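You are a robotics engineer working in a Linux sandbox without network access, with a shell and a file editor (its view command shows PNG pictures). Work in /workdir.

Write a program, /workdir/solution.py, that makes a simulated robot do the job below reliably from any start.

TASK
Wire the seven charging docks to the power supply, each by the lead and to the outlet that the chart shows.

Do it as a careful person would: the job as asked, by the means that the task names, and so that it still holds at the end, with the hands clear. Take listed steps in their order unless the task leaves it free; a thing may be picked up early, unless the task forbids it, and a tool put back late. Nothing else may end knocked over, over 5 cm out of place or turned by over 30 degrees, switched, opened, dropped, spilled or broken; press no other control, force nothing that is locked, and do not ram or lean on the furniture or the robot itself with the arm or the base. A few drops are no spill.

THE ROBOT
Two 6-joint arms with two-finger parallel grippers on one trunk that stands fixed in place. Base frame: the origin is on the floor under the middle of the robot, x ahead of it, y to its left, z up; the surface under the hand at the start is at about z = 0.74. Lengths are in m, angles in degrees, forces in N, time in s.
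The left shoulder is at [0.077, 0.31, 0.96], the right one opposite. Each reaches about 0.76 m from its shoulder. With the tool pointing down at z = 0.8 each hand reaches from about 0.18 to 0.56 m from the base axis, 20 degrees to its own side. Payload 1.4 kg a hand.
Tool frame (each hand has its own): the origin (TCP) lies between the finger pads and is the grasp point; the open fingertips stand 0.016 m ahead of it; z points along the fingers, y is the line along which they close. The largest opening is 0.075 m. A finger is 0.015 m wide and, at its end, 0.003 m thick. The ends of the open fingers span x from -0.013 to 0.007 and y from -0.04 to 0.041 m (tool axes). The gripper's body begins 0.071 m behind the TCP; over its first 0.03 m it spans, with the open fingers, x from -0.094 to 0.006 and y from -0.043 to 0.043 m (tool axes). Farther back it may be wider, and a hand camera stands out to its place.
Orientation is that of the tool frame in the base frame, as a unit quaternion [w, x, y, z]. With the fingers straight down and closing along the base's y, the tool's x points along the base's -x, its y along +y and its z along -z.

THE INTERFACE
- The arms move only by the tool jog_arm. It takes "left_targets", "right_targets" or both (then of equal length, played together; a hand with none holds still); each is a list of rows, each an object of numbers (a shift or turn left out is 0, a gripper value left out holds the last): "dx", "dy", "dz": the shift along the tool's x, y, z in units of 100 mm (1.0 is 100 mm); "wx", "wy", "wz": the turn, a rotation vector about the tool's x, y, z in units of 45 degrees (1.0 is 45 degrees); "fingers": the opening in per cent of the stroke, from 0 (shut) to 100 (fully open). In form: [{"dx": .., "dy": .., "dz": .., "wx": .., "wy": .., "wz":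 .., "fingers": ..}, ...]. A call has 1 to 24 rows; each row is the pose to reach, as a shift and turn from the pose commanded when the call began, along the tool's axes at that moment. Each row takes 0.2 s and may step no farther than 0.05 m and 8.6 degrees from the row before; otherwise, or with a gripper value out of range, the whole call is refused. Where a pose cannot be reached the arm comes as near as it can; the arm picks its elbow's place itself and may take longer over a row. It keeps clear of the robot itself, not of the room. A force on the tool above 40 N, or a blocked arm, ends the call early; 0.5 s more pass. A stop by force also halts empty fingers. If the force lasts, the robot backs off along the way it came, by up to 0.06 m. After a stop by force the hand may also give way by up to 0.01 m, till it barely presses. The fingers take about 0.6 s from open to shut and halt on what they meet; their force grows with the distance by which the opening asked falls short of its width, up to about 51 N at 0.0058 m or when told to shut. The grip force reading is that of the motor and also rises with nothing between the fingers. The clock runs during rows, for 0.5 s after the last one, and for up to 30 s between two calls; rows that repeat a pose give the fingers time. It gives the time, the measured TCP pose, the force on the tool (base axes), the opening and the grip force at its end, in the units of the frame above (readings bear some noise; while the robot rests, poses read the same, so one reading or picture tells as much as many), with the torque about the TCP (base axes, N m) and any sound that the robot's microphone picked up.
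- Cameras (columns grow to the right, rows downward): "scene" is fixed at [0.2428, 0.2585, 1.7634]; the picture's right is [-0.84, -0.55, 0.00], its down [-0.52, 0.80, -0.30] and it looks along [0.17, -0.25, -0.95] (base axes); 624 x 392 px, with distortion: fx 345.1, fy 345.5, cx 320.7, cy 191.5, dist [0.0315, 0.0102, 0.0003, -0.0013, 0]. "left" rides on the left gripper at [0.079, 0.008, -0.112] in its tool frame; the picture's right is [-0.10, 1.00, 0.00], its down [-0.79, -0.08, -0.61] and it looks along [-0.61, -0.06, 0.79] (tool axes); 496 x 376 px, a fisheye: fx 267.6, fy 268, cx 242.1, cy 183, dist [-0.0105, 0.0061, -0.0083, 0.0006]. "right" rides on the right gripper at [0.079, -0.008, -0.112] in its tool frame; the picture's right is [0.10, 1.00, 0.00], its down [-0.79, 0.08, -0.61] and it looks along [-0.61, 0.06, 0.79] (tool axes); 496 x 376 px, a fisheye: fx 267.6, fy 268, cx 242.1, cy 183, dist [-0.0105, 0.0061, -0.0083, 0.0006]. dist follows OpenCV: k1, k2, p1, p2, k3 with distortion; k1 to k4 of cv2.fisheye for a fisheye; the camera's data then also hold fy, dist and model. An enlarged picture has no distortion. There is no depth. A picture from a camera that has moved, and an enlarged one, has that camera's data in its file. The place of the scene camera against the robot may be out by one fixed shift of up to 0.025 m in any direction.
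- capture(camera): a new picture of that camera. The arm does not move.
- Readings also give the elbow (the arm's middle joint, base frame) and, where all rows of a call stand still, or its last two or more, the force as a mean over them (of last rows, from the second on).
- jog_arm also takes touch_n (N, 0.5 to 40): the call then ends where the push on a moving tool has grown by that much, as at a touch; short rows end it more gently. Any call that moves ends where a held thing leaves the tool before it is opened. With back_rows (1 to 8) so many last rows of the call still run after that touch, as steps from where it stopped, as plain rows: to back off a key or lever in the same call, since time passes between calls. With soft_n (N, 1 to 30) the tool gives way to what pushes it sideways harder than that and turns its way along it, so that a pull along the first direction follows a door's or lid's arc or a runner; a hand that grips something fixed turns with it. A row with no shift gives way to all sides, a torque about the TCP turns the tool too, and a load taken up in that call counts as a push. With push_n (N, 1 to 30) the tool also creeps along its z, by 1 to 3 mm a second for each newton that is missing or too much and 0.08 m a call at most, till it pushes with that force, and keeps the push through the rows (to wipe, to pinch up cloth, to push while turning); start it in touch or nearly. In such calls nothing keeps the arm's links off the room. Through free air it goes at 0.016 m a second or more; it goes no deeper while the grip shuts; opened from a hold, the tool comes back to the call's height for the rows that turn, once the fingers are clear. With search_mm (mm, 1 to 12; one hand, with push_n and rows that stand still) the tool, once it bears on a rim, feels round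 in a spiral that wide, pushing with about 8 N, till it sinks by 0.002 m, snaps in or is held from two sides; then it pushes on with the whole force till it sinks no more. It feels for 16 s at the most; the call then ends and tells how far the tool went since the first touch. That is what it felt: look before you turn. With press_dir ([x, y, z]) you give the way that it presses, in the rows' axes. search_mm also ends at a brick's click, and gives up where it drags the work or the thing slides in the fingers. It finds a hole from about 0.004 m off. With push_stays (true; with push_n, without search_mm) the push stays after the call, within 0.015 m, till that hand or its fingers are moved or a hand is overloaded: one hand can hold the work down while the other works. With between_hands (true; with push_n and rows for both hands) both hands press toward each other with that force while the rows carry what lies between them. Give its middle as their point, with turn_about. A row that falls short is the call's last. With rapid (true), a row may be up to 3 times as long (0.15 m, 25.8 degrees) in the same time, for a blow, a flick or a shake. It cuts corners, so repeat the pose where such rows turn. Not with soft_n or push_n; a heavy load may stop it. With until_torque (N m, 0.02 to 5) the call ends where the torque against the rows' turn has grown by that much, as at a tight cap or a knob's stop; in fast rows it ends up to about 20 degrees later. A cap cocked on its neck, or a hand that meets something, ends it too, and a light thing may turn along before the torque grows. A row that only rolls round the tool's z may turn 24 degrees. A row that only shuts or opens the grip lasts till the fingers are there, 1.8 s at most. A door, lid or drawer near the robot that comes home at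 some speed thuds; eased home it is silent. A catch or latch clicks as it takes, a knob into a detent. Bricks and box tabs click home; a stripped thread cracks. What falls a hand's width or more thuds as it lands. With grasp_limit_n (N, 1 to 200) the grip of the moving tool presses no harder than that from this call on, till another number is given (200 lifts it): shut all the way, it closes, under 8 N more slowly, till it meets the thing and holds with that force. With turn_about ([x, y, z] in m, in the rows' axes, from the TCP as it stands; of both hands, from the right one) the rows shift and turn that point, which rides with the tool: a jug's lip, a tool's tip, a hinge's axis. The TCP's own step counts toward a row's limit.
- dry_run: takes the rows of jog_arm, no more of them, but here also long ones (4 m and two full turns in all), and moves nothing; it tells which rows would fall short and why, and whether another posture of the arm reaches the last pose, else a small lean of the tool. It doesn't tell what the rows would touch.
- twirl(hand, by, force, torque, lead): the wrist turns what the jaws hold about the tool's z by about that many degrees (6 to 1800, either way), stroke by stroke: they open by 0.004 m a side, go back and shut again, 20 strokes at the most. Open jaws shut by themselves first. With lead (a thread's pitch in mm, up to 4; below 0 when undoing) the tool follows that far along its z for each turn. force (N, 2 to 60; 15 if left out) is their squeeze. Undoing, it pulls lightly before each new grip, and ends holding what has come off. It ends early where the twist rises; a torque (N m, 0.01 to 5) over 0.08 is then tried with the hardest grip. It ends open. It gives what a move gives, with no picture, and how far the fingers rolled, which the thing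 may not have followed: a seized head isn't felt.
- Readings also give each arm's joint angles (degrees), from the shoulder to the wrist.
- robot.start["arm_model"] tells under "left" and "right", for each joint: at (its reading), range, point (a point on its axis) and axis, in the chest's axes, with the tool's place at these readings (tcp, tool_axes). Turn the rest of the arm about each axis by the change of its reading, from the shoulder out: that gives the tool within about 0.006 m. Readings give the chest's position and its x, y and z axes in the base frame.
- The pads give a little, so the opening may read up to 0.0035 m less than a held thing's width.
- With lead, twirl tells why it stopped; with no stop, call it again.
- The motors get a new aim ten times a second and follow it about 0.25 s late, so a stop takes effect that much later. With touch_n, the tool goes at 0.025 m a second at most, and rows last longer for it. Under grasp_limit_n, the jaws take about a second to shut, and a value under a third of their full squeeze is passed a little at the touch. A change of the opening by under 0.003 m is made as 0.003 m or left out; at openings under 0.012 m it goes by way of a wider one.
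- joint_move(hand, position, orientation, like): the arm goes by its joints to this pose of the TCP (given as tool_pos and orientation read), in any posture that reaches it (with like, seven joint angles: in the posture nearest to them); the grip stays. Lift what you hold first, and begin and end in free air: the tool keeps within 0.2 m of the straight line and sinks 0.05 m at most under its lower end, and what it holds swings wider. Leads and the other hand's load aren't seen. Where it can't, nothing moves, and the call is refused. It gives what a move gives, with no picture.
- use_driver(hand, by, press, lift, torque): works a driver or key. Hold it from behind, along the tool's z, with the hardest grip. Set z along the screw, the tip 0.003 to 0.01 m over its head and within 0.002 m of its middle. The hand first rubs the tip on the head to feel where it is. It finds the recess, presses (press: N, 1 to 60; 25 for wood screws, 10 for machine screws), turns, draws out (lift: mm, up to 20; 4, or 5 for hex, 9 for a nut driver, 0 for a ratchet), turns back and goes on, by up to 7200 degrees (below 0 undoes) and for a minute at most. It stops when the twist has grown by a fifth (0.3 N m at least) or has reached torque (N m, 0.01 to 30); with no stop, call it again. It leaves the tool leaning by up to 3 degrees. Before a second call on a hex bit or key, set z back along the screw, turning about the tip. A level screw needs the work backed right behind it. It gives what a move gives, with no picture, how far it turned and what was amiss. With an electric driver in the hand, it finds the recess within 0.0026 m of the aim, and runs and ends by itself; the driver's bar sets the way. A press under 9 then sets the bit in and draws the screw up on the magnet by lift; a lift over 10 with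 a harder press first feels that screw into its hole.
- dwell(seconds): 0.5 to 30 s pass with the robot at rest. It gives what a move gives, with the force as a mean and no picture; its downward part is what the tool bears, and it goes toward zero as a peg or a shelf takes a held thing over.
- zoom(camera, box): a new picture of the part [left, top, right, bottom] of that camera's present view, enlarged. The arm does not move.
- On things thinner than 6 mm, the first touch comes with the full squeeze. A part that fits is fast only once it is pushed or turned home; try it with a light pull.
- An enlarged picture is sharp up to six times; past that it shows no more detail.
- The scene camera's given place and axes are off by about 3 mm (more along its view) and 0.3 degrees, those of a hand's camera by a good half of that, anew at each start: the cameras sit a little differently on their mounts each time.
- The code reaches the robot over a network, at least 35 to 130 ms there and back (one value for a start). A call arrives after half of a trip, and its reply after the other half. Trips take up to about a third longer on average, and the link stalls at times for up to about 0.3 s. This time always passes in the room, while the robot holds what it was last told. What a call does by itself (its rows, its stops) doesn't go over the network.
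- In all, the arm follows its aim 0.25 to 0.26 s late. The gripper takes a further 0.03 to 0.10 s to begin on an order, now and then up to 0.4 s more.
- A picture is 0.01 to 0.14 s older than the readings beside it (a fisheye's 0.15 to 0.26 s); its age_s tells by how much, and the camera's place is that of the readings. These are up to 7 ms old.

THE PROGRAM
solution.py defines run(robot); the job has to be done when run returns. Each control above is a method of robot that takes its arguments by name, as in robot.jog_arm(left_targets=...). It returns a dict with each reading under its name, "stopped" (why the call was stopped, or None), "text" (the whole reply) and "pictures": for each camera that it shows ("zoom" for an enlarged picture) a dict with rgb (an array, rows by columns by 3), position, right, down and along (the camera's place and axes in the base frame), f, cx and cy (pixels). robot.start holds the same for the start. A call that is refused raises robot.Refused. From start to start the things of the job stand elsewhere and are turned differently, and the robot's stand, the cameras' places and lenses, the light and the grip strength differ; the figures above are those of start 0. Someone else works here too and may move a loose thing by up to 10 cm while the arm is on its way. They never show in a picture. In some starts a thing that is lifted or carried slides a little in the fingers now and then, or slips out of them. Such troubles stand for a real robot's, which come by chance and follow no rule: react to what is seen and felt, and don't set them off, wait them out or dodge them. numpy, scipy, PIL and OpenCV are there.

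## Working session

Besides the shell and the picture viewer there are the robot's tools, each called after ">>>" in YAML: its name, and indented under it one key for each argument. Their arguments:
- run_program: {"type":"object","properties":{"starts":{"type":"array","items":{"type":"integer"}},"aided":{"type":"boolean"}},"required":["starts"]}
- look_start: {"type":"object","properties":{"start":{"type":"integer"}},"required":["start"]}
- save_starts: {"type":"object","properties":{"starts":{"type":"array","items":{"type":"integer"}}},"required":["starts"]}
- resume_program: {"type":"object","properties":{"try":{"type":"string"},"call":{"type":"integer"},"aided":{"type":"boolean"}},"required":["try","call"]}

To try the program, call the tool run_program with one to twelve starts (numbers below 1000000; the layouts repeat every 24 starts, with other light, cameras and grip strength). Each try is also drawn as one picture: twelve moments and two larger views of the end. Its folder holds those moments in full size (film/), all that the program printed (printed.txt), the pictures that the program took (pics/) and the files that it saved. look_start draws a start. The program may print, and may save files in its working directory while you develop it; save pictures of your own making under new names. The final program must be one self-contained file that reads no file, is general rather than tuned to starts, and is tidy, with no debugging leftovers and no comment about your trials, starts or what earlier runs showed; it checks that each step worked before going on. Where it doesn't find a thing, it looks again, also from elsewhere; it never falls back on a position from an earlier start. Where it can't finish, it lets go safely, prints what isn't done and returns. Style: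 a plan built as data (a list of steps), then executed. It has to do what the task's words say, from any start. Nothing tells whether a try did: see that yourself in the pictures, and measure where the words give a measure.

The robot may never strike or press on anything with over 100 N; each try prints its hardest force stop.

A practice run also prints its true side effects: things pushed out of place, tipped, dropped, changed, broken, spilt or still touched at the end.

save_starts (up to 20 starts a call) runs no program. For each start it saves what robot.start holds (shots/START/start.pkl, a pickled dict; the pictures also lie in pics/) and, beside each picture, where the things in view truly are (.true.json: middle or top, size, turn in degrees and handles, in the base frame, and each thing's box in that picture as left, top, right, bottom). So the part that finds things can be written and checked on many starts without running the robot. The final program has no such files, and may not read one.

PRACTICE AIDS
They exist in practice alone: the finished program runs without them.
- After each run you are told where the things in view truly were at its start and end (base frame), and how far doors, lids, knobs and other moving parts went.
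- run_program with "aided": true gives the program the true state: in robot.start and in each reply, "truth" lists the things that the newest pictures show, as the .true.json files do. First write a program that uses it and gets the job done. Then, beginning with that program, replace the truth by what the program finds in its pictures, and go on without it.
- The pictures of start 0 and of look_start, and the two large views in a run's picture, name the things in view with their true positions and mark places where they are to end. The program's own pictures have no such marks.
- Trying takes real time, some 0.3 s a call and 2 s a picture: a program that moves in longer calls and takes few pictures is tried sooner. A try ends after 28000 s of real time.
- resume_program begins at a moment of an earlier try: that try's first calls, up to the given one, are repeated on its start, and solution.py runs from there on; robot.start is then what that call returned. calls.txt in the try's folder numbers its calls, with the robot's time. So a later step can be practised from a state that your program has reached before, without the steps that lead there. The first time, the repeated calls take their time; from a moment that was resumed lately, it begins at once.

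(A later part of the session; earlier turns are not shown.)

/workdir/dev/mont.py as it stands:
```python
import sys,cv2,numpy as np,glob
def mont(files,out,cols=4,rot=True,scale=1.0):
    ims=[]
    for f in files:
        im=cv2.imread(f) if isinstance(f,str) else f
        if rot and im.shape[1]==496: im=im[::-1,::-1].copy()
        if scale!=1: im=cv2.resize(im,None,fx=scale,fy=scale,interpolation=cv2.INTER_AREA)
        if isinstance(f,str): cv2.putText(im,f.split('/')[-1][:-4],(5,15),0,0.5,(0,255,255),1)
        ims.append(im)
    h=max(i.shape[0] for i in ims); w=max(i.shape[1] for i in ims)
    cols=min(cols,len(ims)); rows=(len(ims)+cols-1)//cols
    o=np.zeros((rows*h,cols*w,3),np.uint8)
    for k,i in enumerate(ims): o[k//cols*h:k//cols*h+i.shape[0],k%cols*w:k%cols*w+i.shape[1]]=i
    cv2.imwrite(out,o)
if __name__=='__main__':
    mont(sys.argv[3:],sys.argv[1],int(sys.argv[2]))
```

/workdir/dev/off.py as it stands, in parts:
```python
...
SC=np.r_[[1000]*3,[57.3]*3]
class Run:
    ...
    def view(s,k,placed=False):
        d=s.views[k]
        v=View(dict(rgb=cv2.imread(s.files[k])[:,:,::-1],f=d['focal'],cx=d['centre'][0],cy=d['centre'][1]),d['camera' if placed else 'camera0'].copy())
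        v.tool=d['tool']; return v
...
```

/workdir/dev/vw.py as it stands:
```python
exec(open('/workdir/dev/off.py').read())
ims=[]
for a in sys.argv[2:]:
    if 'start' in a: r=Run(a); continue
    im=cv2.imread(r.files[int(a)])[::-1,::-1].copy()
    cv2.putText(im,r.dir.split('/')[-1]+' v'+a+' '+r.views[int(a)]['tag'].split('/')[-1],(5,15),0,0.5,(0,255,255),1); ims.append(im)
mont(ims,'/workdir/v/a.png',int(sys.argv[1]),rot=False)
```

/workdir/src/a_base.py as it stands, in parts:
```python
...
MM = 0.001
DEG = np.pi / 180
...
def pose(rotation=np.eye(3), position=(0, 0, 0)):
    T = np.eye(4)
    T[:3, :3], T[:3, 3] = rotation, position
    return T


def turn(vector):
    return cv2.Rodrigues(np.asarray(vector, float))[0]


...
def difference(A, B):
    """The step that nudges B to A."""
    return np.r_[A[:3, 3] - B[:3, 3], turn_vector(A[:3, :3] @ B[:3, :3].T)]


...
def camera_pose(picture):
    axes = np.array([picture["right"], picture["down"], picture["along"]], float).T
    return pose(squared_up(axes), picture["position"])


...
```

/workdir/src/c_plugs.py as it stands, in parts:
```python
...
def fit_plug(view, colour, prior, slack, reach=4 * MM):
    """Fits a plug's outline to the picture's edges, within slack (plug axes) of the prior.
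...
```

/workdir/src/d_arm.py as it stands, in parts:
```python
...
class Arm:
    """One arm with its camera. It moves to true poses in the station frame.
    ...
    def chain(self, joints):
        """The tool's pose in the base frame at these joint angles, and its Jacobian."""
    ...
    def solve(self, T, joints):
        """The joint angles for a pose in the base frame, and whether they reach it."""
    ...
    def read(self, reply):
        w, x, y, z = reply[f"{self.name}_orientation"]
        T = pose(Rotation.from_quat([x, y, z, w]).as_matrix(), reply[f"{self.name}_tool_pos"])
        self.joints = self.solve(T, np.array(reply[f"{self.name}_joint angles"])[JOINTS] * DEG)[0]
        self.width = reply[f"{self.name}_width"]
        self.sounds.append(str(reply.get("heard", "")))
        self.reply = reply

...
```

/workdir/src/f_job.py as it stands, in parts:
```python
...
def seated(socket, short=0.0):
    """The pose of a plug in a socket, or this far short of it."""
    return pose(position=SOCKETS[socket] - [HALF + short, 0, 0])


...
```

```bash
cd /workdir; cat > dev/t14.py <<'E'
exec(open('/workdir/dev/off.py').read())
import json
r=Run('012_start21')
st=pickle.load(open('/workdir/shots/21/start.pkl','rb'))
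class R: start=st
A={h:Arm(R,h) for h in ('left','right')}
zs=sorted(glob.glob(r.dir+'/pics/*zoom.json'),key=lambda f:int(os.path.basename(f).split('_')[0]))
z=0;prev=None
for k,(n,a,rep,t) in enumerate(r.calls[:420]):
    if n=='zoom':
        d=json.load(open(zs[z])); z+=1
        arm=A[a['camera']]
        if z==1: print(d)
        C=camera_pose(d.get('camera',d))
        P=arm.chain(arm.joints)[0]@arm.mount
        if k>300: print(k,r.calls[k-1][0],difference(C,P)*SC, d.get('age_s'))
    elif 'left_tool_pos' in rep:
        for arm in A.values(): arm.read(rep)
for nm in ('012_start0','012_start6','012_start16','012_start21'):
  r=Run(nm)
  for k,c in enumerate(r.calls):
    for l in c[2]['text'].split('\n'):
        if 'out of reach' in l:
            h=l.split()[0]; print(nm,k,l[55:],c[2][h+'_tool_pos'],c[2][h+'_joint angles'])
print(A['right'].limits/DEG)
E
python3 dev/t14.py
```

```text
{'position': [0.2404, 0.087, 0.9877], 'right': [0.0874, 0.9953, 0.0429], 'down': [0.4591, -0.0785, 0.8849], 'along': [0.8841, -0.0576, -0.4638], 'f': 332.6, 'cx': 241.4, 'cy': 275.4, 'age_s': 0.208}
310 jog_arm [ 0.07  0.15 -0.28 -0.04 -0.04  0.01] 0.218
315 jog_arm [-0.16  0.58 -0.82 -0.04 -0.15 -0.12] 0.209
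317 dwell [-0.36 -0.19 -0.43  0.08  0.01  0.08] 0.226
319 dwell [-0.28  0.2  -0.51 -0.01 -0.01 -0.04] 0.23
321 dwell [-0.38  0.1  -0.61 -0.01 -0.03 -0.03] 0.218
324 jog_arm [-0.02 -0.43 -1.01 -0.01 -0.09  0.2 ] 0.239
326 dwell [-0.07 -0.34 -0.69  0.01  0.02  0.03] 0.237
328 dwell [-0.1  -0.04 -0.65 -0.08 -0.01  0.04] 0.235
330 dwell [-0.   -0.24 -0.65 -0.07 -0.04  0.04] 0.232
333 jog_arm [ 0.16  0.3  -1.06  0.04 -0.15 -0.06] 0.229
335 dwell [ 0.18 -0.17 -0.79 -0.    0.04  0.07] 0.222
337 dwell [ 0.08  0.11 -1.03  0.03 -0.05 -0.04] 0.207
339 dwell [-0.02  0.11 -0.93  0.01 -0.03 -0.04] 0.224
346 jog_arm [ 0.11 -0.06 -0.94 -0.   -0.01  0.01] 0.236
348 dwell [ 0.11  0.04 -0.94  0.   -0.02  0.  ] 0.224
350 dwell [ 0.08  0.22 -1.   -0.1  -0.05 -0.03] 0.212
352 dwell [ 0.1   0.13 -0.77 -0.1   0.05 -0.03] 0.209
355 jog_arm [ 0.23 -0.05 -0.73 -0.   -0.01 -0.02] 0.21
357 dwell [ 0.23 -0.05 -0.73  0.02 -0.01 -0.01] 0.207
359 dwell [ 0.23 -0.06 -0.63  0.03 -0.02 -0.01] 0.238
361 dwell [ 0.13 -0.05 -0.63  0.04 -0.03 -0.02] 0.226
363 dwell [ 0.03  0.05 -1.13  0.06 -0.04 -0.03] 0.236
365 dwell [ 0.02  0.33 -1.12 -0.04 -0.04 -0.06] 0.213
367 dwell [-0.08  0.33 -1.12 -0.03 -0.05 -0.07] 0.234
369 dwell [ 0.05  0.33 -0.88 -0.02  0.05 -0.08] 0.209
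385 jog_arm [-0.22  0.2  -0.76 -0.02 -0.06 -0.02] 0.227
387 dwell [-0.22  0.2  -0.86 -0.01 -0.08 -0.03] 0.215
389 dwell [-0.05  0.21 -0.68  0.01  0.04 -0.04] 0.236
391 dwell [-0.16  0.39 -0.66 -0.09  0.03 -0.08] 0.207
409 jog_arm [-0.22  0.33 -0.83 -0.1  -0.04 -0.04] 0.23
411 dwell [-0.12  0.23 -0.93 -0.08 -0.06 -0.04] 0.217
413 dwell [-0.19  0.13 -0.7  -0.05  0.01 -0.03] 0.215
415 dwell [-0.29  0.03 -0.8  -0.02 -0.02 -0.02] 0.233
012_start0 1272 n: row 1 (row 1: the arm can't take that pose from this posture; short by 0.012 m and 2.0 degrees) [0.4022, -0.1475, 0.8675] [53.0, 73.1, 0.0, 14.4, 71.3, 96.6, 20.1]
012_start0 1276 n: row 1 (row 1: the arm can't take that pose from this posture; short by 0.037 m and 5.0 degrees) [0.4015, -0.1463, 0.8652] [53.0, 73.1, 0.0, 14.9, 71.3, 96.6, 20.1]
012_start0 1277 n: row 1 (row 1: the arm can't take that pose from this posture; short by 0.031 m and 3.0 degrees) [0.4022, -0.1469, 0.8674] [53.0, 71.6, 0.0, 17.6, 69.7, 96.6, 20.1]
012_start6 961 an: row 18 (row 18: the arm would meet the robot's body; short by 0.013 m and 0.0 degrees) [0.2764, -0.1095, 0.8203] [47.9, 3.6, 0.0, 142.2, 13.4, 113.5, 56.0]
012_start6 970 an: row 3 (row 3: the arm would meet the robot's body; short by 0.004 m and 0.0 degrees) [0.2771, -0.1105, 0.8202] [47.7, 3.6, 0.0, 142.3, 13.4, 113.6, 56.4]
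012_start6 1004 an: row 5 (row 5: joint 4 at its end (1 is at the shoulder); short by 0.004 m and 0.0 degrees) [0.2908, -0.0898, 0.9549] [48.5, 25.9, 0.0, 80.9, 85.8, 113.7, 55.3]
012_start6 1005 an: row 1 (row 1: joint 4 at its end (1 is at the shoulder); short by 0.023 m and 1.0 degrees) [0.2912, -0.0895, 0.9554] [48.5, 25.9, 0.0, 80.7, 85.8, 113.7, 55.3]
012_start6 1024 an: row 19 (row 19: the arm would meet the robot's body; short by 0.01 m and 0.0 degrees) [0.2652, -0.1125, 0.8167] [48.5, 2.4, 0.0, 144.3, 13.3, 112.7, 57.6]
012_start6 1026 an: row 3 (row 3: the arm would meet the robot's body; short by 0.004 m and 0.0 degrees) [0.2638, -0.116, 0.8169] [48.3, 2.1, 0.0, 144.4, 14.1, 112.6, 57.5]
012_start16 1248 an: row 1 (row 1: the arm can't take that pose from this posture; short by 0.0 m and 3.0 degrees) [0.6899, -0.1292, 1.0059] [18.7, 39.1, 0.0, 80.8, -18.1, 108.8, 19.4]
[[-148.  -88.    2.  -88.    2. -118.]
 [ 173.  118.  175.   88.  178.  118.]]
```

```bash
cd /workdir; cat > dev/t16.py <<'E'
exec(open('/workdir/dev/off.py').read())
for nm in sys.argv[1:]:
  r=Run(nm)
  st=pickle.load(open('/workdir/shots/%d/start.pkl'%(int(nm.split('start')[1])%24),'rb'))
  class R: start=st
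  for hand in ('left','right'):
    arm=Arm(R,hand); print(nm,hand)
    for k,(n,a,rep,t) in enumerate(r.calls):
        if hand+'_tool_pos' not in rep: continue
        q0=arm.joints.copy(); arm.read(rep)
        if n=='jog_arm' and hand+'_targets' in a:
            c0=arm.command
            qs=[]
            for row in a[hand+'_targets']:
                arm.command=c0@pose(turn(np.array([row['wx'],row['wy'],row['wz']])*45*DEG),np.array([row['dx'],row['dy'],row['dz']])*0.1)
                qs.append(arm.solve(arm.command,arm.joints)[0])
            if rep['stopped'] or len(qs)==4 and np.abs(qs[-1]-arm.joints).max()>4*DEG: break
            d=(arm.joints-q0)/DEG
            print('%4d %2d'%(k,len(qs)),'lag',' '.join('%5.2f'%x for x in (qs[-1]-arm.joints)/DEG),' moved',' '.join('%6.1f'%x for x in d),' q',np.round(arm.joints/DEG))
E
python3 dev/t16.py 012_start6 012_start21 | head -150
```

```text
012_start6 left
   1 13 lag  0.52  0.75 -0.90 -0.92  0.80  0.82  moved   59.1    6.2    5.5  -31.8   14.7   55.8  q [ 39.  13. 105.  43. 105.  36.]
  10  9 lag  0.56  1.55 -1.69  0.93  0.88 -0.33  moved   16.7   32.4  -36.1   -5.6    6.6   -3.3  q [ 56.  45.  69.  37. 112.  33.]
  19  8 lag -0.46  1.68 -1.76  1.27 -0.59  0.67  moved   -8.9    8.8  -13.5   21.1   -5.3   19.9  q [ 47.  54.  54.  59. 107.  53.]
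  28 10 lag -0.36 -1.34  0.88 -1.21 -0.51 -0.69  moved   -5.6  -30.2   54.9  -44.8   -2.0  -32.6  q [ 42.  25. 109.  15. 105.  21.]
  37  7 lag -0.50  0.96 -1.17  0.98 -0.64 -0.69  moved   -8.2   -1.5  -12.1   25.3  -15.2  -24.1  q [33. 23. 97. 39. 90. -4.]
  46  9 lag  0.50  1.14 -1.28  1.00  0.51  0.77  moved   10.7   12.8  -25.4   24.9    8.0   44.8  q [44. 36. 71. 64. 98. 41.]
  55  8 lag  0.49  1.10  1.09 -1.28  0.81 -0.53  moved    4.0    1.2   15.2  -34.6   17.6   -1.2  q [ 48.  37.  86.  30. 115.  40.]
  64  8 lag  0.45  1.34 -1.00  0.69 -0.82  0.57  moved    3.3   19.2  -34.1   19.6   -2.0    5.0  q [ 51.  56.  52.  50. 113.  45.]
  73  7 lag  0.53 -1.53  0.52  1.09 -0.68  0.63  moved    1.0  -15.2   10.9   15.6  -11.3    3.9  q [ 52.  41.  63.  66. 102.  49.]
  82 10 lag -0.42 -1.27  1.08 -0.89 -0.57 -0.53  moved  -25.5  -33.8   47.8  -19.3   -4.9  -25.5  q [ 27.   8. 111.  47.  97.  24.]
  92  9 lag -0.61  0.80 -1.30  1.01  0.39 -0.72  moved  -38.5   -3.8  -15.0   32.3   -5.3  -37.1  q [-12.   4.  96.  79.  92. -14.]
 155 10 lag  0.52  0.56  1.00 -1.18  0.65  0.59  moved   36.3    2.5   17.7  -32.8    4.8   34.9  q [ 24.   6. 113.  47.  97.  21.]
 164  9 lag -0.41  1.24 -1.29  0.80  0.53  0.71  moved  -10.8   35.2  -38.7    5.9    4.3   19.0  q [ 13.  42.  74.  52. 101.  40.]
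 173  8 lag  0.58  1.10  1.01 -1.12  0.84  0.39  moved    5.9   -2.5   25.7  -30.6   12.5    7.6  q [ 19.  39. 100.  22. 114.  48.]
 182  5 lag  0.61  1.30  0.65 -0.71  1.01 -0.49  moved    0.6    1.9    2.0   -4.6    0.7   -0.3  q [ 20.  41. 102.  17. 115.  48.]
 183  5 lag  0.15  1.50 -1.32  0.14 -0.09 -0.18  moved   -0.1    1.5   -0.8   -0.1    0.1    0.2  q [ 20.  42. 101.  17. 115.  48.]
 184  2 lag  0.12  1.27 -0.86 -0.06 -0.04  0.06  moved    0.0    0.2   -0.5    0.2   -0.0   -0.2  q [ 20.  43. 101.  17. 115.  48.]
 185  6 lag  0.03 -1.95 -0.51  0.09 -0.05 -0.11  moved   -0.1   -2.6   -1.7    5.1    0.0    0.1  q [ 20.  40.  99.  22. 115.  48.]
 194 16 lag -0.32  1.31 -1.57  0.91 -0.65 -0.34  moved   22.1    6.7  -10.6   -0.7   -5.0  -11.7  q [ 42.  47.  88.  21. 110.  36.]
 211  5 lag -0.42  1.18 -0.92 -0.17 -0.16 -0.05  moved   -0.7    0.9   -1.9    0.2    0.2    0.1  q [ 41.  48.  86.  22. 110.  36.]
 212  2 lag -0.11  0.14 -0.18  1.12 -0.93  0.17  moved    0.1   -0.1    0.2    0.2   -0.2   -0.2  q [ 41.  48.  86.  22. 109.  36.]
 213  2 lag -0.06 -0.04  0.03  1.00 -0.81 -0.19  moved    0.1    0.0   -0.0    0.4   -0.3    0.2  q [ 41.  48.  86.  22. 109.  36.]
 214  2 lag -0.01  0.03 -0.05  0.98  0.89  0.11  moved    0.0   -0.0    0.0    0.0    0.1   -0.1  q [ 41.  48.  86.  22. 109.  36.]
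 215  5 lag -0.37  0.95 -0.85 -0.27  0.35 -0.06  moved   -0.8    1.3   -2.0    0.3   -0.3    0.1  q [ 40.  49.  84.  23. 109.  36.]
 216  2 lag -0.85 -0.14 -1.57 -3.38  2.04 -0.32  moved   -0.1   -0.1   -0.1   -0.2    0.3   -1.2  q [ 40.  49.  84.  22. 109.  35.]
012_start6 right
   0  7 lag -0.50  1.13 -1.50  0.96  0.50 -0.89  moved  -22.5   -1.7   -3.2    5.6    0.9  -21.8  q [-12.   4.  97.  80.  90. -12.]
  93 13 lag  0.40  0.53 -0.91 -0.91  0.94  0.55  moved   51.6    8.8    8.9  -37.2   14.9   48.4  q [ 39.  13. 105.  43. 105.  36.]
 102  8 lag -0.23 -1.05  0.70 -1.19 -0.57 -0.74  moved   -8.6   -5.8   20.2  -33.1   -8.7  -22.9  q [ 31.   7. 125.  10.  97.  14.]
 111  9 lag -0.29  0.86 -0.93  0.75  0.60  0.67  moved  -11.1   11.8  -12.4   16.3    1.4   14.7  q [ 20.  19. 112.  26.  98.  28.]
 113  9 lag -0.35 -1.07  0.64 -1.04 -0.81 -0.66  moved  -17.8  -17.4   23.8  -22.8  -16.4  -39.0  q [  2.   2. 136.   3.  82. -11.]
 117  8 lag -0.42  0.96 -1.10  0.82 -0.82 -0.82  moved   -8.2    5.6  -21.1   34.5   -5.9  -28.5  q [ -6.   7. 115.  37.  76. -39.]
 126 10 lag  0.37  0.86 -1.10  0.67  0.63  0.77  moved   16.9   -1.5   -3.3   10.6   14.4   49.7  q [ 11.   6. 112.  48.  90.  10.]
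 130  9 lag  0.65  0.77  1.09 -1.39  0.97  0.58  moved    6.1    0.3   19.5  -43.9    7.7    3.9  q [ 17.   6. 131.   4.  98.  14.]
 139  5 lag  0.36  1.07 -1.32  1.09  0.65  0.54  moved   10.2   11.1  -13.3    8.3    3.6    9.7  q [ 27.  17. 118.  12. 102.  24.]
 143  7 lag -0.45 -1.34 -1.10  1.01 -0.90 -0.59  moved   -3.1  -15.3   -1.9   30.8   -7.2   -1.1  q [ 24.   2. 116.  43.  94.  23.]
 147  9 lag -0.53  0.82 -0.85  0.36 -0.75 -0.83  moved  -45.3   -1.6    1.7    0.1  -10.6  -43.9  q [-22.   0. 118.  44.  84. -21.]
 154  7 lag  0.29  0.91 -1.30  0.81  0.60  0.43  moved   10.0    3.5  -22.4   31.5    5.7    8.7  q [-12.   4.  95.  75.  89. -13.]
 233 12 lag  0.59  0.71 -0.83 -1.09  1.03  0.90  moved   47.3    6.1   11.7  -29.4    7.2   47.1  q [ 36.  10. 106.  46.  97.  35.]
 235  7 lag -0.47  1.29 -1.27  0.78  0.66  0.76  moved  -12.2   22.0  -17.8   -2.6    2.3    8.7  q [24. 32. 88. 43. 99. 43.]
 244  8 lag  0.50  1.18  0.56 -0.87  1.14  0.58  moved    7.3   -1.1   24.3  -31.3   13.1    6.2  q [ 31.  31. 112.  12. 112.  50.]
 253  5 lag  0.63  1.18  0.54 -1.01  1.29 -0.02  moved    0.4    2.8    1.0   -3.7    0.2    0.0  q [ 31.  34. 113.   8. 112.  50.]
 254  5 lag  0.09  1.46 -1.21 -0.11  0.08  0.07  moved   -0.1    1.6   -1.0    0.1   -0.1   -0.1  q [ 31.  36. 112.   8. 112.  50.]
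 255  2 lag  0.07  1.38 -1.04 -0.11 -0.00  0.08  moved    0.0    0.1   -0.2   -0.0    0.1   -0.0  q [ 31.  36. 112.   8. 112.  50.]
 256  6 lag -0.05 -1.68 -0.93  0.56  0.10 -0.55  moved   -0.5   -3.1   -1.3    5.0   -0.1   -0.2  q [ 31.  33. 111.  13. 112.  49.]
 265 12 lag -0.36  1.25 -1.25 -0.11 -0.69 -0.65  moved    7.4    6.1   -9.1   -1.5   -6.6  -14.4  q [ 38.  39. 102.  12. 106.  35.]
 279  2 lag  0.02  0.06  0.12 -1.61  1.08 -0.03  moved    0.0   -0.0   -0.2   -0.5    0.5    0.0  q [ 38.  39. 101.  12. 106.  35.]
 280  5 lag -0.51  1.06 -0.93  0.14 -0.04  0.02  moved   -0.5    1.3   -2.0   -0.1    0.0   -0.0  q [ 38.  40.  99.  12. 106.  35.]
 281  2 lag -0.00 -0.03  0.30  0.66  1.35 -0.00  moved    0.0    0.0   -0.3    0.3    0.0    0.0  q [ 38.  40.  99.  12. 106.  35.]
 282  2 lag  0.01  0.05 -0.07  0.59  0.07 -0.02  moved   -0.0   -0.1    0.1    0.9   -0.1    0.0  q [ 38.  40.  99.  13. 106.  35.]
 283  5 lag -0.52  0.96 -0.68 -0.04 -0.05  0.04  moved   -0.5    1.1   -1.9    0.0    0.0   -0.0  q [ 37.  41.  97.  13. 106.  35.]
 284  2 lag -0.84 -0.41 -0.99 -4.10  1.37 -0.67  moved   -0.5   -0.0   -0.0   -0.0   -0.2   -0.9  q [ 37.  41.  97.  13. 106.  34.]
012_start21 left
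   1  8 lag  0.53 -1.21  0.81 -0.97  0.92  0.48  moved    5.9   -6.2   21.4  -34.3   15.9    3.9  q [ 39.  13. 105.  43. 105.  36.]
   7  7 lag  0.51  1.29 -1.07 -1.07  0.84 -0.59  moved    7.4   16.2   -9.3  -18.1    2.7   -7.3  q [ 47.  29.  95.  25. 108.  29.]
  13  8 lag -0.45  1.48 -1.34  0.87 -0.63  0.60  moved   -9.1    8.5  -10.9   19.1   -3.3   18.9  q [ 38.  38.  85.  44. 105.  48.]
  17  8 lag -0.45 -1.19  0.97 -1.32 -0.82 -0.85  moved   -9.7  -23.9   38.8  -35.0   -7.1  -34.8  q [ 28.  14. 123.   9.  98.  13.]
  21  7 lag -0.41  1.21 -1.38  1.04 -0.73 -0.82  moved   -9.2    1.0  -15.5   29.5  -12.8  -25.8  q [ 19.  15. 108.  38.  85. -13.]
  30  9 lag  0.64  1.03 -1.18  0.96  0.99  0.98  moved   13.4    7.1  -14.9   18.3   10.5   46.9  q [32. 22. 93. 57. 95. 34.]
  39  8 lag  0.47  1.08  1.04 -1.37  1.14 -0.38  moved    5.0    1.6   16.3  -38.6   14.5   -0.1  q [ 37.  24. 109.  19. 110.  34.]
  43  6 lag  0.41  1.42 -1.33  1.00 -0.62  0.69  moved    5.4   13.8  -21.6   13.5   -0.8    6.8  q [ 43.  37.  87.  32. 110.  41.]
  47  7 lag -0.10 -1.32  0.26  0.93 -0.73  0.52  moved   -0.4  -14.4    4.4   22.9   -9.4    3.1  q [ 42.  23.  92.  55. 100.  44.]
  56 10 lag -0.65 -1.06  0.83 -0.72 -1.06 -0.87  moved  -33.9  -21.9   26.1   -9.4   -7.3  -34.0  q [  8.   1. 118.  46.  93.  10.]
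  61  8 lag -0.54  0.97 -1.18  0.74  0.70 -0.77  moved  -20.1    3.3  -23.1   35.0   -1.7  -19.5  q [-12.   4.  95.  81.  91.  -9.]
 154  8 lag  0.50  0.65  0.86 -0.89  0.68  0.54  moved   15.8   -3.5   24.4  -34.9    0.2   15.6  q [  4.   1. 118.  46.  92.   6.]
 163  6 lag  0.61  0.79 -0.81 -0.84  1.03  0.87  moved    2.7   19.8  -11.3   -8.5    2.3   10.3  q [  7.  21. 107.  37.  94.  17.]
 167  8 lag  0.51  0.79  0.67 -0.90  1.04  0.60  moved    3.4   -1.2   27.5  -38.8    5.6    3.3  q [ 10.  20. 134.  -2. 100.  20.]
 176  5 lag  0.45  0.99  0.66 -1.20  0.56 -0.76  moved    0.1    3.2    2.0   -6.2    0.9   -0.1  q [ 10.  23. 136.  -8. 101.  20.]
 177  2 lag  0.11  0.07  0.08 -0.90 -0.73 -0.05  moved   -0.1   -0.1   -0.1   -0.4   -0.3    0.1  q [ 10.  23. 136.  -8. 101.  20.]
 178  2 lag  0.00 -0.01  0.04  1.07 -0.69  0.19  moved   -0.0    0.0   -0.0    0.1   -0.2   -0.2  q [ 10.  23. 136.  -8. 100.  20.]
 179  5 lag -0.06  1.24 -0.90 -0.09 -0.25 -0.19  moved    0.1    2.1   -1.2    0.1    0.3    0.2  q [ 10.  25. 135.  -8. 101.  20.]
 180  2 lag  0.09  1.18 -0.84  0.11 -0.03 -0.20  moved   -0.2    0.1   -0.1   -0.2   -0.2    0.0  q [ 10.  25. 135.  -8. 100.  20.]
 181  6 lag  0.03 -1.13 -1.09  0.80 -0.05  0.05  moved   -0.1   -5.2   -1.0    6.3    0.0   -0.1  q [ 10.  20. 134.  -2. 100.  20.]
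 183 14 lag -0.40  1.28 -1.13  0.76 -0.54 -0.49  moved   20.2   16.6  -27.3   13.1    4.0   10.0  q [ 30.  37. 107.  11. 104.  30.]
 199  2 lag -0.05 -0.00  0.02  1.24 -0.71  0.04  moved    0.1   -0.1    0.0    0.8   -0.2   -0.1  q [ 30.  37. 106.  12. 104.  30.]
 200  5 lag -0.23  1.28 -1.22  0.07 -0.09 -0.04  moved   -1.1    1.4   -2.2   -0.1    0.1    0.0  q [ 29.  38. 104.  12. 104.  30.]
 201  2 lag -0.02  0.00  0.06  0.75 -0.74 -0.08  moved    0.0   -0.0   -0.1    0.8   -0.9    0.1  q [ 29.  38. 104.  13. 103.  30.]
 202  5 lag -0.50  1.36 -1.25 -0.04  0.09 -0.01  moved   -0.4    0.9   -1.7    0.0   -0.1    0.0  q [ 29.  39. 103.  13. 103.  30.]
 203  2 lag -0.46  0.03 -1.18 -5.04  2.26 -0.71  moved    0.0   -0.1   -0.1   -0.1    0.2   -0.8  q [ 29.  39. 102.  13. 103.  29.]
012_start21 right
   0 10 lag -0.47  1.06 -1.42  0.78  0.23 -0.52  moved  -41.7   -9.0    5.3    4.5    1.0  -41.1  q [-12.   4.  96.  80.  90. -12.]
  62 13 lag  0.50  1.15 -1.42 -0.82  1.06  0.76  moved   51.6    8.1    9.3  -37.2   14.4   48.4  q [ 39.  12. 105.  43. 105.  36.]
  71  6 lag  0.39  0.99 -0.88 -1.16 -0.53 -0.59  moved    3.1   11.3   -1.4  -20.9   -1.5  -15.0  q [ 42.  24. 103.  22. 104.  21.]
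  80  9 lag -0.46  1.34 -1.31  0.99 -0.51  0.86  moved  -10.0    9.7  -12.4   19.2   -1.5   17.2  q [ 32.  34.  91.  41. 102.  39.]
  89  8 lag -0.58 -1.40  0.82 -1.06 -0.69 -1.04  moved  -11.6  -22.1   35.3  -32.4   -9.8  -35.3  q [ 21.  11. 126.   9.  92.   3.]
  98  7 lag -0.33  1.01 -1.05  0.90 -0.51 -0.80  moved   -9.2    2.3  -17.7   31.4  -10.9  -27.0  q [ 11.  14. 109.  40.  81. -24.]
 107  9 lag  0.23  1.17 -1.20  0.68  0.47  0.83  moved   14.9    4.5  -11.2   16.3   12.4   47.8  q [26. 18. 97. 56. 94. 24.]
 116  9 lag  0.49  1.11  0.92 -1.38  0.96 -0.59  moved    5.0    1.4   17.3  -40.4   12.4    0.7  q [ 31.  20. 115.  16. 106.  25.]
 125  6 lag  0.39  1.29 -1.42  1.18  0.76  0.76  moved    6.5   12.9  -19.1   11.9    0.6    7.5  q [ 38.  33.  95.  28. 107.  32.]
 134  7 lag -0.22 -1.01  0.36  1.02 -0.54  0.57  moved   -1.0  -15.1    2.9   24.9   -9.1    2.2  q [37. 18. 98. 53. 98. 35.]
 143  9 lag -0.56 -1.33  0.87 -0.92 -0.44 -0.69  moved  -37.0  -16.0   19.2   -6.8   -8.4  -36.6  q [ -0.   2. 117.  47.  89.  -2.]
 153  8 lag -0.54  0.54 -0.80  0.58  0.64 -0.75  moved  -11.6    2.8  -22.7   34.7    0.7  -11.6  q [-12.   5.  95.  82.  90. -14.]
 314 11 lag  0.46  0.57  0.20 -0.96  0.97  0.41  moved   46.2   10.3    6.5  -30.1    7.2   45.9  q [ 34.  15. 100.  52.  97.  32.]
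 323  6 lag  0.44  0.80  0.41 -1.32 -0.66 -1.05  moved    0.6   10.9   -2.4   -9.7   -2.9  -13.2  q [35. 26. 98. 42. 94. 19.]
 332  8 lag  0.29  0.79  1.89 -1.23  0.37  0.14  moved    3.8   -1.7   25.5  -35.0    5.9    2.2  q [ 39.  25. 123.   7. 100.  21.]
 341  6 lag  0.06  0.95  1.84 -1.42  0.71 -0.83  moved   -0.1    2.5    2.9   -6.0    0.1   -0.3  q [ 39.  27. 126.   0. 100.  20.]
 342  2 lag  0.03  0.05  0.37  0.18 -0.01 -0.01  moved   -0.0   -0.0   -0.4    1.8    0.0    0.0  q [ 39.  27. 126.   2. 100.  20.]
 343  5 lag -0.00  0.84  0.36 -0.16  0.04 -0.12  moved    0.0    2.8   -2.1    0.2   -0.0    0.1  q [ 39.  30. 124.   2. 100.  21.]
 344  2 lag  0.09  0.81  0.55 -0.21 -0.00 -0.12  moved   -0.1    0.0   -0.2    0.0    0.0    0.0  q [ 39.  30. 124.   2. 100.  21.]
 345  6 lag -0.35 -1.76  0.26  0.66 -0.09 -0.77  moved   -0.2   -3.7   -1.9    5.3    0.1   -0.1  q [ 38.  26. 122.   8. 100.  20.]
 354 12 lag -0.34  0.97  0.41 -0.21 -0.73 -0.72  moved   -0.7   20.5  -35.3   18.2    4.7   12.4  q [ 38.  47.  86.  26. 105.  33.]
 371  2 lag  0.00  0.04  0.47  0.41 -0.53  0.01  moved   -0.0   -0.0   -0.5    1.2   -0.7   -0.0  q [ 38.  47.  86.  27. 105.  33.]
 372  2 lag -0.01 -0.07  0.75  0.09 -0.82 -0.07  moved    0.0    0.1   -0.8    2.0   -0.6    0.1  q [ 38.  47.  85.  29. 104.  33.]
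 373  2 lag -0.00  0.01  0.61  0.08 -0.80  0.08  moved    0.0   -0.0   -0.6    2.1   -1.2   -0.1  q [ 38.  47.  84.  31. 103.  33.]
 374  2 lag  0.01  0.06  0.65  0.06 -0.64 -0.06  moved   -0.0   -0.1   -0.6    2.3   -1.7    0.1  q [ 38.  47.  84.  33. 101.  33.]
 375  5 lag -0.38  1.03  0.73 -0.45  0.05  0.08  moved   -2.2    3.5   -6.4    0.5   -0.0   -0.1  q [ 35.  50.  77.  34. 101.  33.]
 376  2 lag -0.06  0.03  0.37  0.36 -0.77  0.08  moved    0.1   -0.0   -0.4    2.8   -2.9   -0.1  q [35. 50. 77. 37. 98. 33.]
 377  2 lag -0.07 -0.02  0.57  0.30 -0.67 -0.13  moved    0.1    0.0   -0.6    2.9   -1.9    0.1  q [35. 50. 76. 39. 96. 33.]
 378  2 lag -0.02  0.07  0.66  0.12 -0.82  0.04  moved    0.0   -0.1   -0.7    3.1   -2.6   -0.0  q [36. 50. 76. 43. 94. 33.]
 379  2 lag -0.04 -0.09  0.64 -0.37  0.74  0.00  moved    0.0    0.1   -0.6    0.4    2.6   -0.0  q [36. 50. 75. 43. 96. 33.]
 380  5 lag -0.71  0.79  0.89 -1.14  0.06 -0.02  moved   -2.1    5.2   -8.6    1.1   -0.1    0.0  q [33. 55. 66. 44. 96. 33.]
```

```bash
cd /workdir; cat > dev/t17.py <<'E'
exec(open('/workdir/dev/off.py').read())
r=Run('012_start0')
seat={'outlet 1':'red','outlet 2':'green','outlet 4':'white','outlet 5':'purple','outlet 6':'orange'}
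ims=[]
for k,d in enumerate(r.views):
    if k<43 or 'survey' not in d['tag']: continue
    v=r.view(k); out=[]
    for s,c in seat.items():
        p,a=fit_plug(v,c,seated(s),np.r_[6*MM,4*MM,0.3*MM,1e-6,2*DEG,2*DEG],6*MM)
        out.append('%s %5.1f %5.1f (%.1f)'%(c[0],*((p[:2,3]-seated(s)[:2,3])*1000),a) if a>0.4 else c[0]+' '*18)
    print(k,d['n'],d['hand'][0],' | '.join(out))
E
python3 dev/t17.py; python3 dev/vw.py 3 012_start0 42 43 50 57 133 142
```

```text
43 389 l r  -3.5   0.1 (1.0) | g  -0.4   0.5 (0.6) | w  -4.9   1.3 (0.9) | p                   | o                  
50 451 l r   0.9  -1.1 (0.7) | g   1.0  -1.0 (1.0) | w  -0.7  -1.3 (0.9) | p                   | o                  
57 517 l r  -1.0  -1.6 (0.9) | g                   | w  -2.1  -1.2 (0.9) | p                   | o                  
60 553 r r                   | g                   | w  -2.1   2.1 (0.8) | p                   | o                  
68 653 r r  -0.9  -2.2 (0.9) | g  -0.2   0.4 (1.0) | w  -2.2  -1.2 (0.8) | p  -1.1  -1.1 (1.0) | o                  
75 731 r r   0.4   2.1 (0.9) | g   0.7   3.5 (1.0) | w                   | p   0.3   1.8 (1.0) | o   0.9   1.6 (1.0)
78 765 r r   3.1   2.5 (1.0) | g   0.5   2.1 (1.0) | w   2.8   1.5 (0.6) | p   2.6   1.1 (0.9) | o   3.1   0.8 (1.0)
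81 785 r r   0.1   1.6 (1.0) | g  -1.9   1.4 (1.0) | w                   | p  -0.1   1.2 (1.0) | o   0.8   1.0 (1.0)
84 820 r r  -0.7   1.8 (1.0) | g  -2.0   3.5 (1.0) | w                   | p  -0.6   1.8 (1.0) | o   0.2   1.6 (0.9)
87 854 r r  -0.1   1.9 (0.9) | g  -3.2   3.0 (1.0) | w                   | p  -0.4   1.7 (1.0) | o   0.5   1.5 (1.0)
94 933 r r  -1.5   1.4 (0.9) | g  -4.6   1.7 (1.0) | w  -2.4   2.0 (0.7) | p  -1.3   2.0 (1.0) | o  -1.3   1.7 (0.9)
102 1030 r r  -4.0  -1.8 (0.8) | g  -7.0  -2.1 (1.0) | w  -4.7  -0.9 (0.8) | p  -3.8  -0.4 (1.0) | o  -3.0  -0.2 (1.0)
110 1126 r r  -0.4   1.7 (0.8) | g  -3.3   2.4 (1.0) | w  -0.6   1.8 (1.0) | p                   | o   0.5   1.1 (0.9)
111 1135 r r   6.1  -0.6 (0.6) | g  -0.4  -0.2 (1.0) | w   1.5  -0.8 (1.0) | p   2.0  -1.2 (1.0) | o                  
112 1142 l r  -1.5  -0.7 (0.8) | g  -4.9   0.8 (1.0) | w  -3.1   0.7 (1.0) | p  -2.5   0.7 (1.0) | o  -1.9   0.8 (1.0)
113 1152 r r  -4.5  -1.6 (0.9) | g  -7.1  -1.1 (1.0) | w  -4.6   0.2 (0.9) | p  -1.1   0.4 (0.4) | o  -2.7   0.0 (0.9)
114 1162 l r  -2.2  -1.2 (0.9) | g  -5.9   1.0 (1.0) | w  -3.9   0.9 (1.0) | p                   | o                  
115 1172 r r                   | g                   | w  -4.6  -0.8 (0.8) | p  -2.0  -0.5 (0.4) | o  -2.5   0.1 (1.0)
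116 1181 r r                   | g  -5.2   2.1 (1.0) | w  -2.5   1.9 (1.0) | p  -1.7   1.6 (1.0) | o  -0.9   1.6 (0.7)
117 1186 l r  -2.0   0.2 (0.9) | g  -5.7   1.7 (1.0) | w                   | p                   | o  -2.7   2.0 (1.0)
124 1263 l r   2.1  -0.7 (0.8) | g  -0.8  -0.2 (1.0) | w   0.9  -1.1 (0.8) | p   1.5  -1.6 (1.0) | o   2.2  -1.7 (0.9)
127 1298 r r  -1.5  -0.2 (0.7) | g  -3.8   0.2 (0.9) | w  -2.4   0.5 (0.8) | p  -0.8   0.9 (0.6) | o  -0.1   0.4 (1.0)
130 1339 r r  -1.8  -0.7 (0.8) | g  -3.9   0.2 (0.9) | w   0.1   0.5 (0.6) | p  -1.4   1.1 (0.6) | o  -0.4   0.3 (1.0)
133 1377 l r   2.6   2.3 (0.7) | g  -0.4   2.7 (1.0) | w   1.9   2.0 (1.0) | p   3.1   1.7 (1.0) | o   3.9   1.9 (0.4)
136 1411 l r  -0.4  -1.4 (0.9) | g  -1.7  -1.0 (0.7) | w  -1.2  -0.4 (1.0) | p  -0.4  -1.3 (1.0) | o   0.7  -1.6 (0.8)
139 1433 l r  -0.8  -1.5 (0.9) | g  -1.9  -1.2 (0.7) | w  -2.6  -0.4 (1.0) | p  -1.1  -1.3 (1.0) | o  -0.4  -1.8 (0.8)
142 1460 l r  -0.9   0.9 (0.9) | g  -3.3   1.8 (1.0) | w  -3.7   2.2 (0.7) | p  -0.0   1.1 (1.0) | o   0.6   1.1 (0.9)
145 1494 l r  -1.4  -1.6 (0.9) | g  -3.3  -0.3 (0.8) | w  -4.3  -0.1 (0.8) | p  -2.2  -1.0 (1.0) | o  -2.0  -0.9 (0.9)
148 1533 l r  -1.7  -1.8 (0.9) | g  -2.9  -0.5 (0.6) | w  -5.4  -0.1 (0.9) | p  -2.6  -0.9 (1.0) | o  -2.5  -0.9 (0.9)
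```

View /workdir/v/a.png

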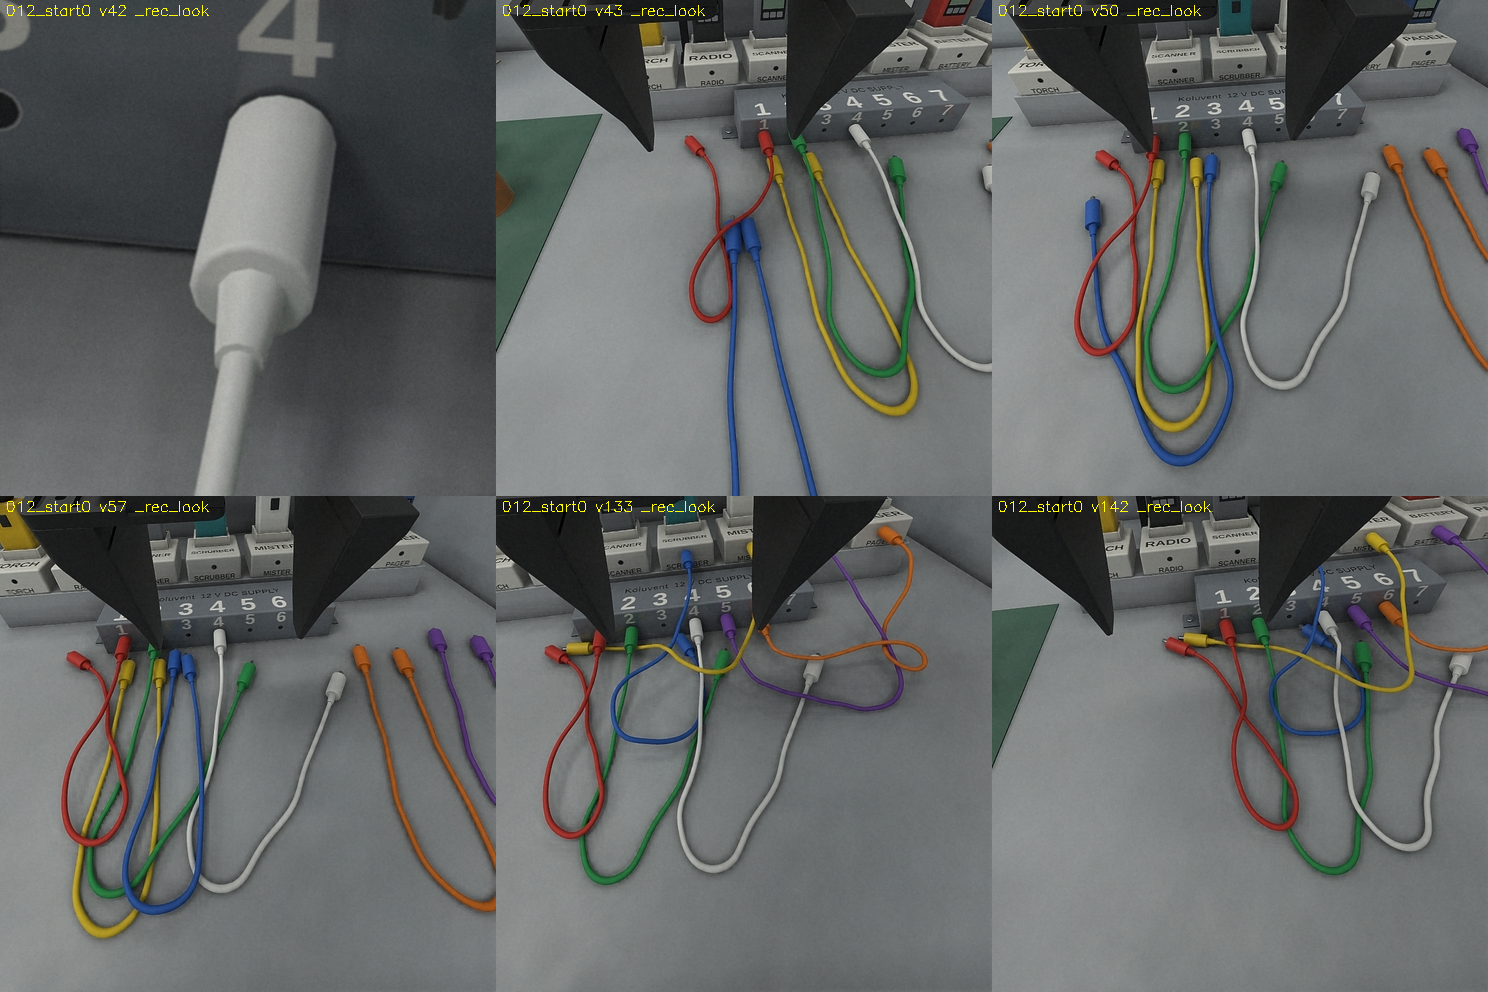

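```bash
cd /workdir; sed -i 's/r=Run(.012_start0.)/r=Run("012_start21")/; s/^seat=.*/seat={"outlet 1":"red","outlet 2":"green","outlet 3":"blue","outlet 4":"white","outlet 5":"purple","outlet 6":"orange","outlet 7":"yellow"}/' dev/t17.py; python3 dev/t17.py; python3 dev/vw.py 3 012_start21 75 76 78 79 85 98; tail -32 runs/012_start21/printed.txt | cut -c1-150
```

```text
46 431 r r   0.5  -2.3 (0.9) | g   1.2  -1.7 (0.9) | b                   | w                   | p                   | o                   | y                  
53 512 l r  -3.0   0.4 (0.9) | g  -2.5   0.6 (0.8) | b                   | w  -3.5   1.6 (0.9) | p                   | o                   | y                  
60 567 r r                   | g                   | b  -7.9  -3.5 (1.0) | w  -2.8  -3.2 (0.8) | p                   | o                   | y                  
68 669 r r  -1.0  -3.0 (1.0) | g  -0.2  -2.1 (0.9) | b  -5.0  -1.5 (1.0) | w  -0.5  -2.0 (0.9) | p   1.0  -1.2 (0.7) | o                   | y                  
75 748 r r  -0.9   2.5 (1.0) | g  -0.1   2.4 (1.0) | b  -4.7   3.4 (1.0) | w   0.7   1.9 (0.6) | p   0.3   2.0 (1.0) | o   0.2   2.1 (1.0) | y                  
85 877 r r                   | g  -0.0   1.2 (0.5) | b  -7.0   0.6 (0.9) | w  -1.1   1.5 (0.8) | p   1.9   1.5 (0.6) | o   0.4   1.5 (0.7) | y  -0.1   1.8 (0.6)
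92 957 r r                   | g  -2.1   1.4 (0.9) | b  -7.3  -0.2 (0.9) | w  -0.2   1.3 (0.5) | p                   | o  -2.2   1.5 (0.8) | y  -1.8   1.8 (1.0)
93 966 r r                   | g   0.5  -1.5 (1.0) | b  -5.5  -3.2 (0.6) | w   2.1  -1.4 (0.5) | p                   | o  -0.4  -1.2 (0.8) | y  -0.7  -0.8 (1.0)
95 989 r r                   | g  -2.0   1.3 (0.9) | b  -7.4  -0.4 (1.0) | w                   | p  -1.6   1.0 (0.6) | o  -1.6   1.5 (0.9) | y  -1.5   1.9 (1.0)
97 1012 r r                   | g  -0.5   0.9 (0.9) | b  -5.8  -0.5 (0.9) | w   3.6  -0.1 (0.4) | p  -0.6   1.0 (0.4) | o  -0.6   1.1 (0.9) | y  -0.8   1.4 (1.0)
99 1031 r r                   | g  -0.9  -5.1 (0.8) | b                   | w   1.6  -4.1 (0.6) | p  -0.4  -2.9 (0.8) | o  -0.5  -3.0 (0.8) | y  -0.8  -2.4 (1.0)
109 1153 l r                   | g  -1.4  -0.2 (0.9) | b  -6.3  -0.8 (1.0) | w  -1.5   0.3 (0.8) | p                   | o  -2.2   1.3 (0.9) | y  -2.6   1.9 (0.7)
  File "solution.py", line 1078, in connect
    self.insert(arm, colour, socket, hold)
    ~~~~~~~~~~~^^^^^^^^^^^^^^^^^^^^^^^^^^^
  File "solution.py", line 1006, in insert
    self.carry(arm, hold, seated(socket, 42 * MM), seated(socket, 22 * MM), height=height)
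    ~~~~~~~~~~^^^^^^^^^^^^^^^^^^^^^^^^^^^^^^^^^^^^^^^^^^^^^^^^^^^^^^^^^^^^^^^^^^^^^^^^^^^^
  File "solution.py", line 987, in carry
    if arm.move(*(tool_for(plug, hold) for plug in way), pace=25 * MM):
       ~~~~~~~~^^^^^^^^^^^^^^^^^^^^^^^^^^^^^^^^^^^^^^^^^^^^^^^^^^^^^^^
  File "solution.py", line 650, in move
    raise Trouble(f"the {self.name} arm does not reach there")
<run_path>.Trouble: the right arm does not reach there

During handling of the above exception, another exception occurred:

Traceback (most recent call last):
  File "solution.py", line 1162, in run
    _run(_Rec(robot))
    ~~~~^^^^^^^^^^^^^
  File "solution.py", line 1125, in run
    job.recover()
    ~~~~~~~~~~~^^
  File "solution.py", line 1095, in recover
    arm.move(shifted(arm.tool, UP * max(0, 110 * MM - arm.tool[2, 3])))
    ~~~~~~~~^^^^^^^^^^^^^^^^^^^^^^^^^^^^^^^^^^^^^^^^^^^^^^^^^^^^^^^^^^^
  File "solution.py", line 650, in move
    raise Trouble(f"the {self.name} arm does not reach there")
<run_path>.Trouble: the right arm does not reach there
```

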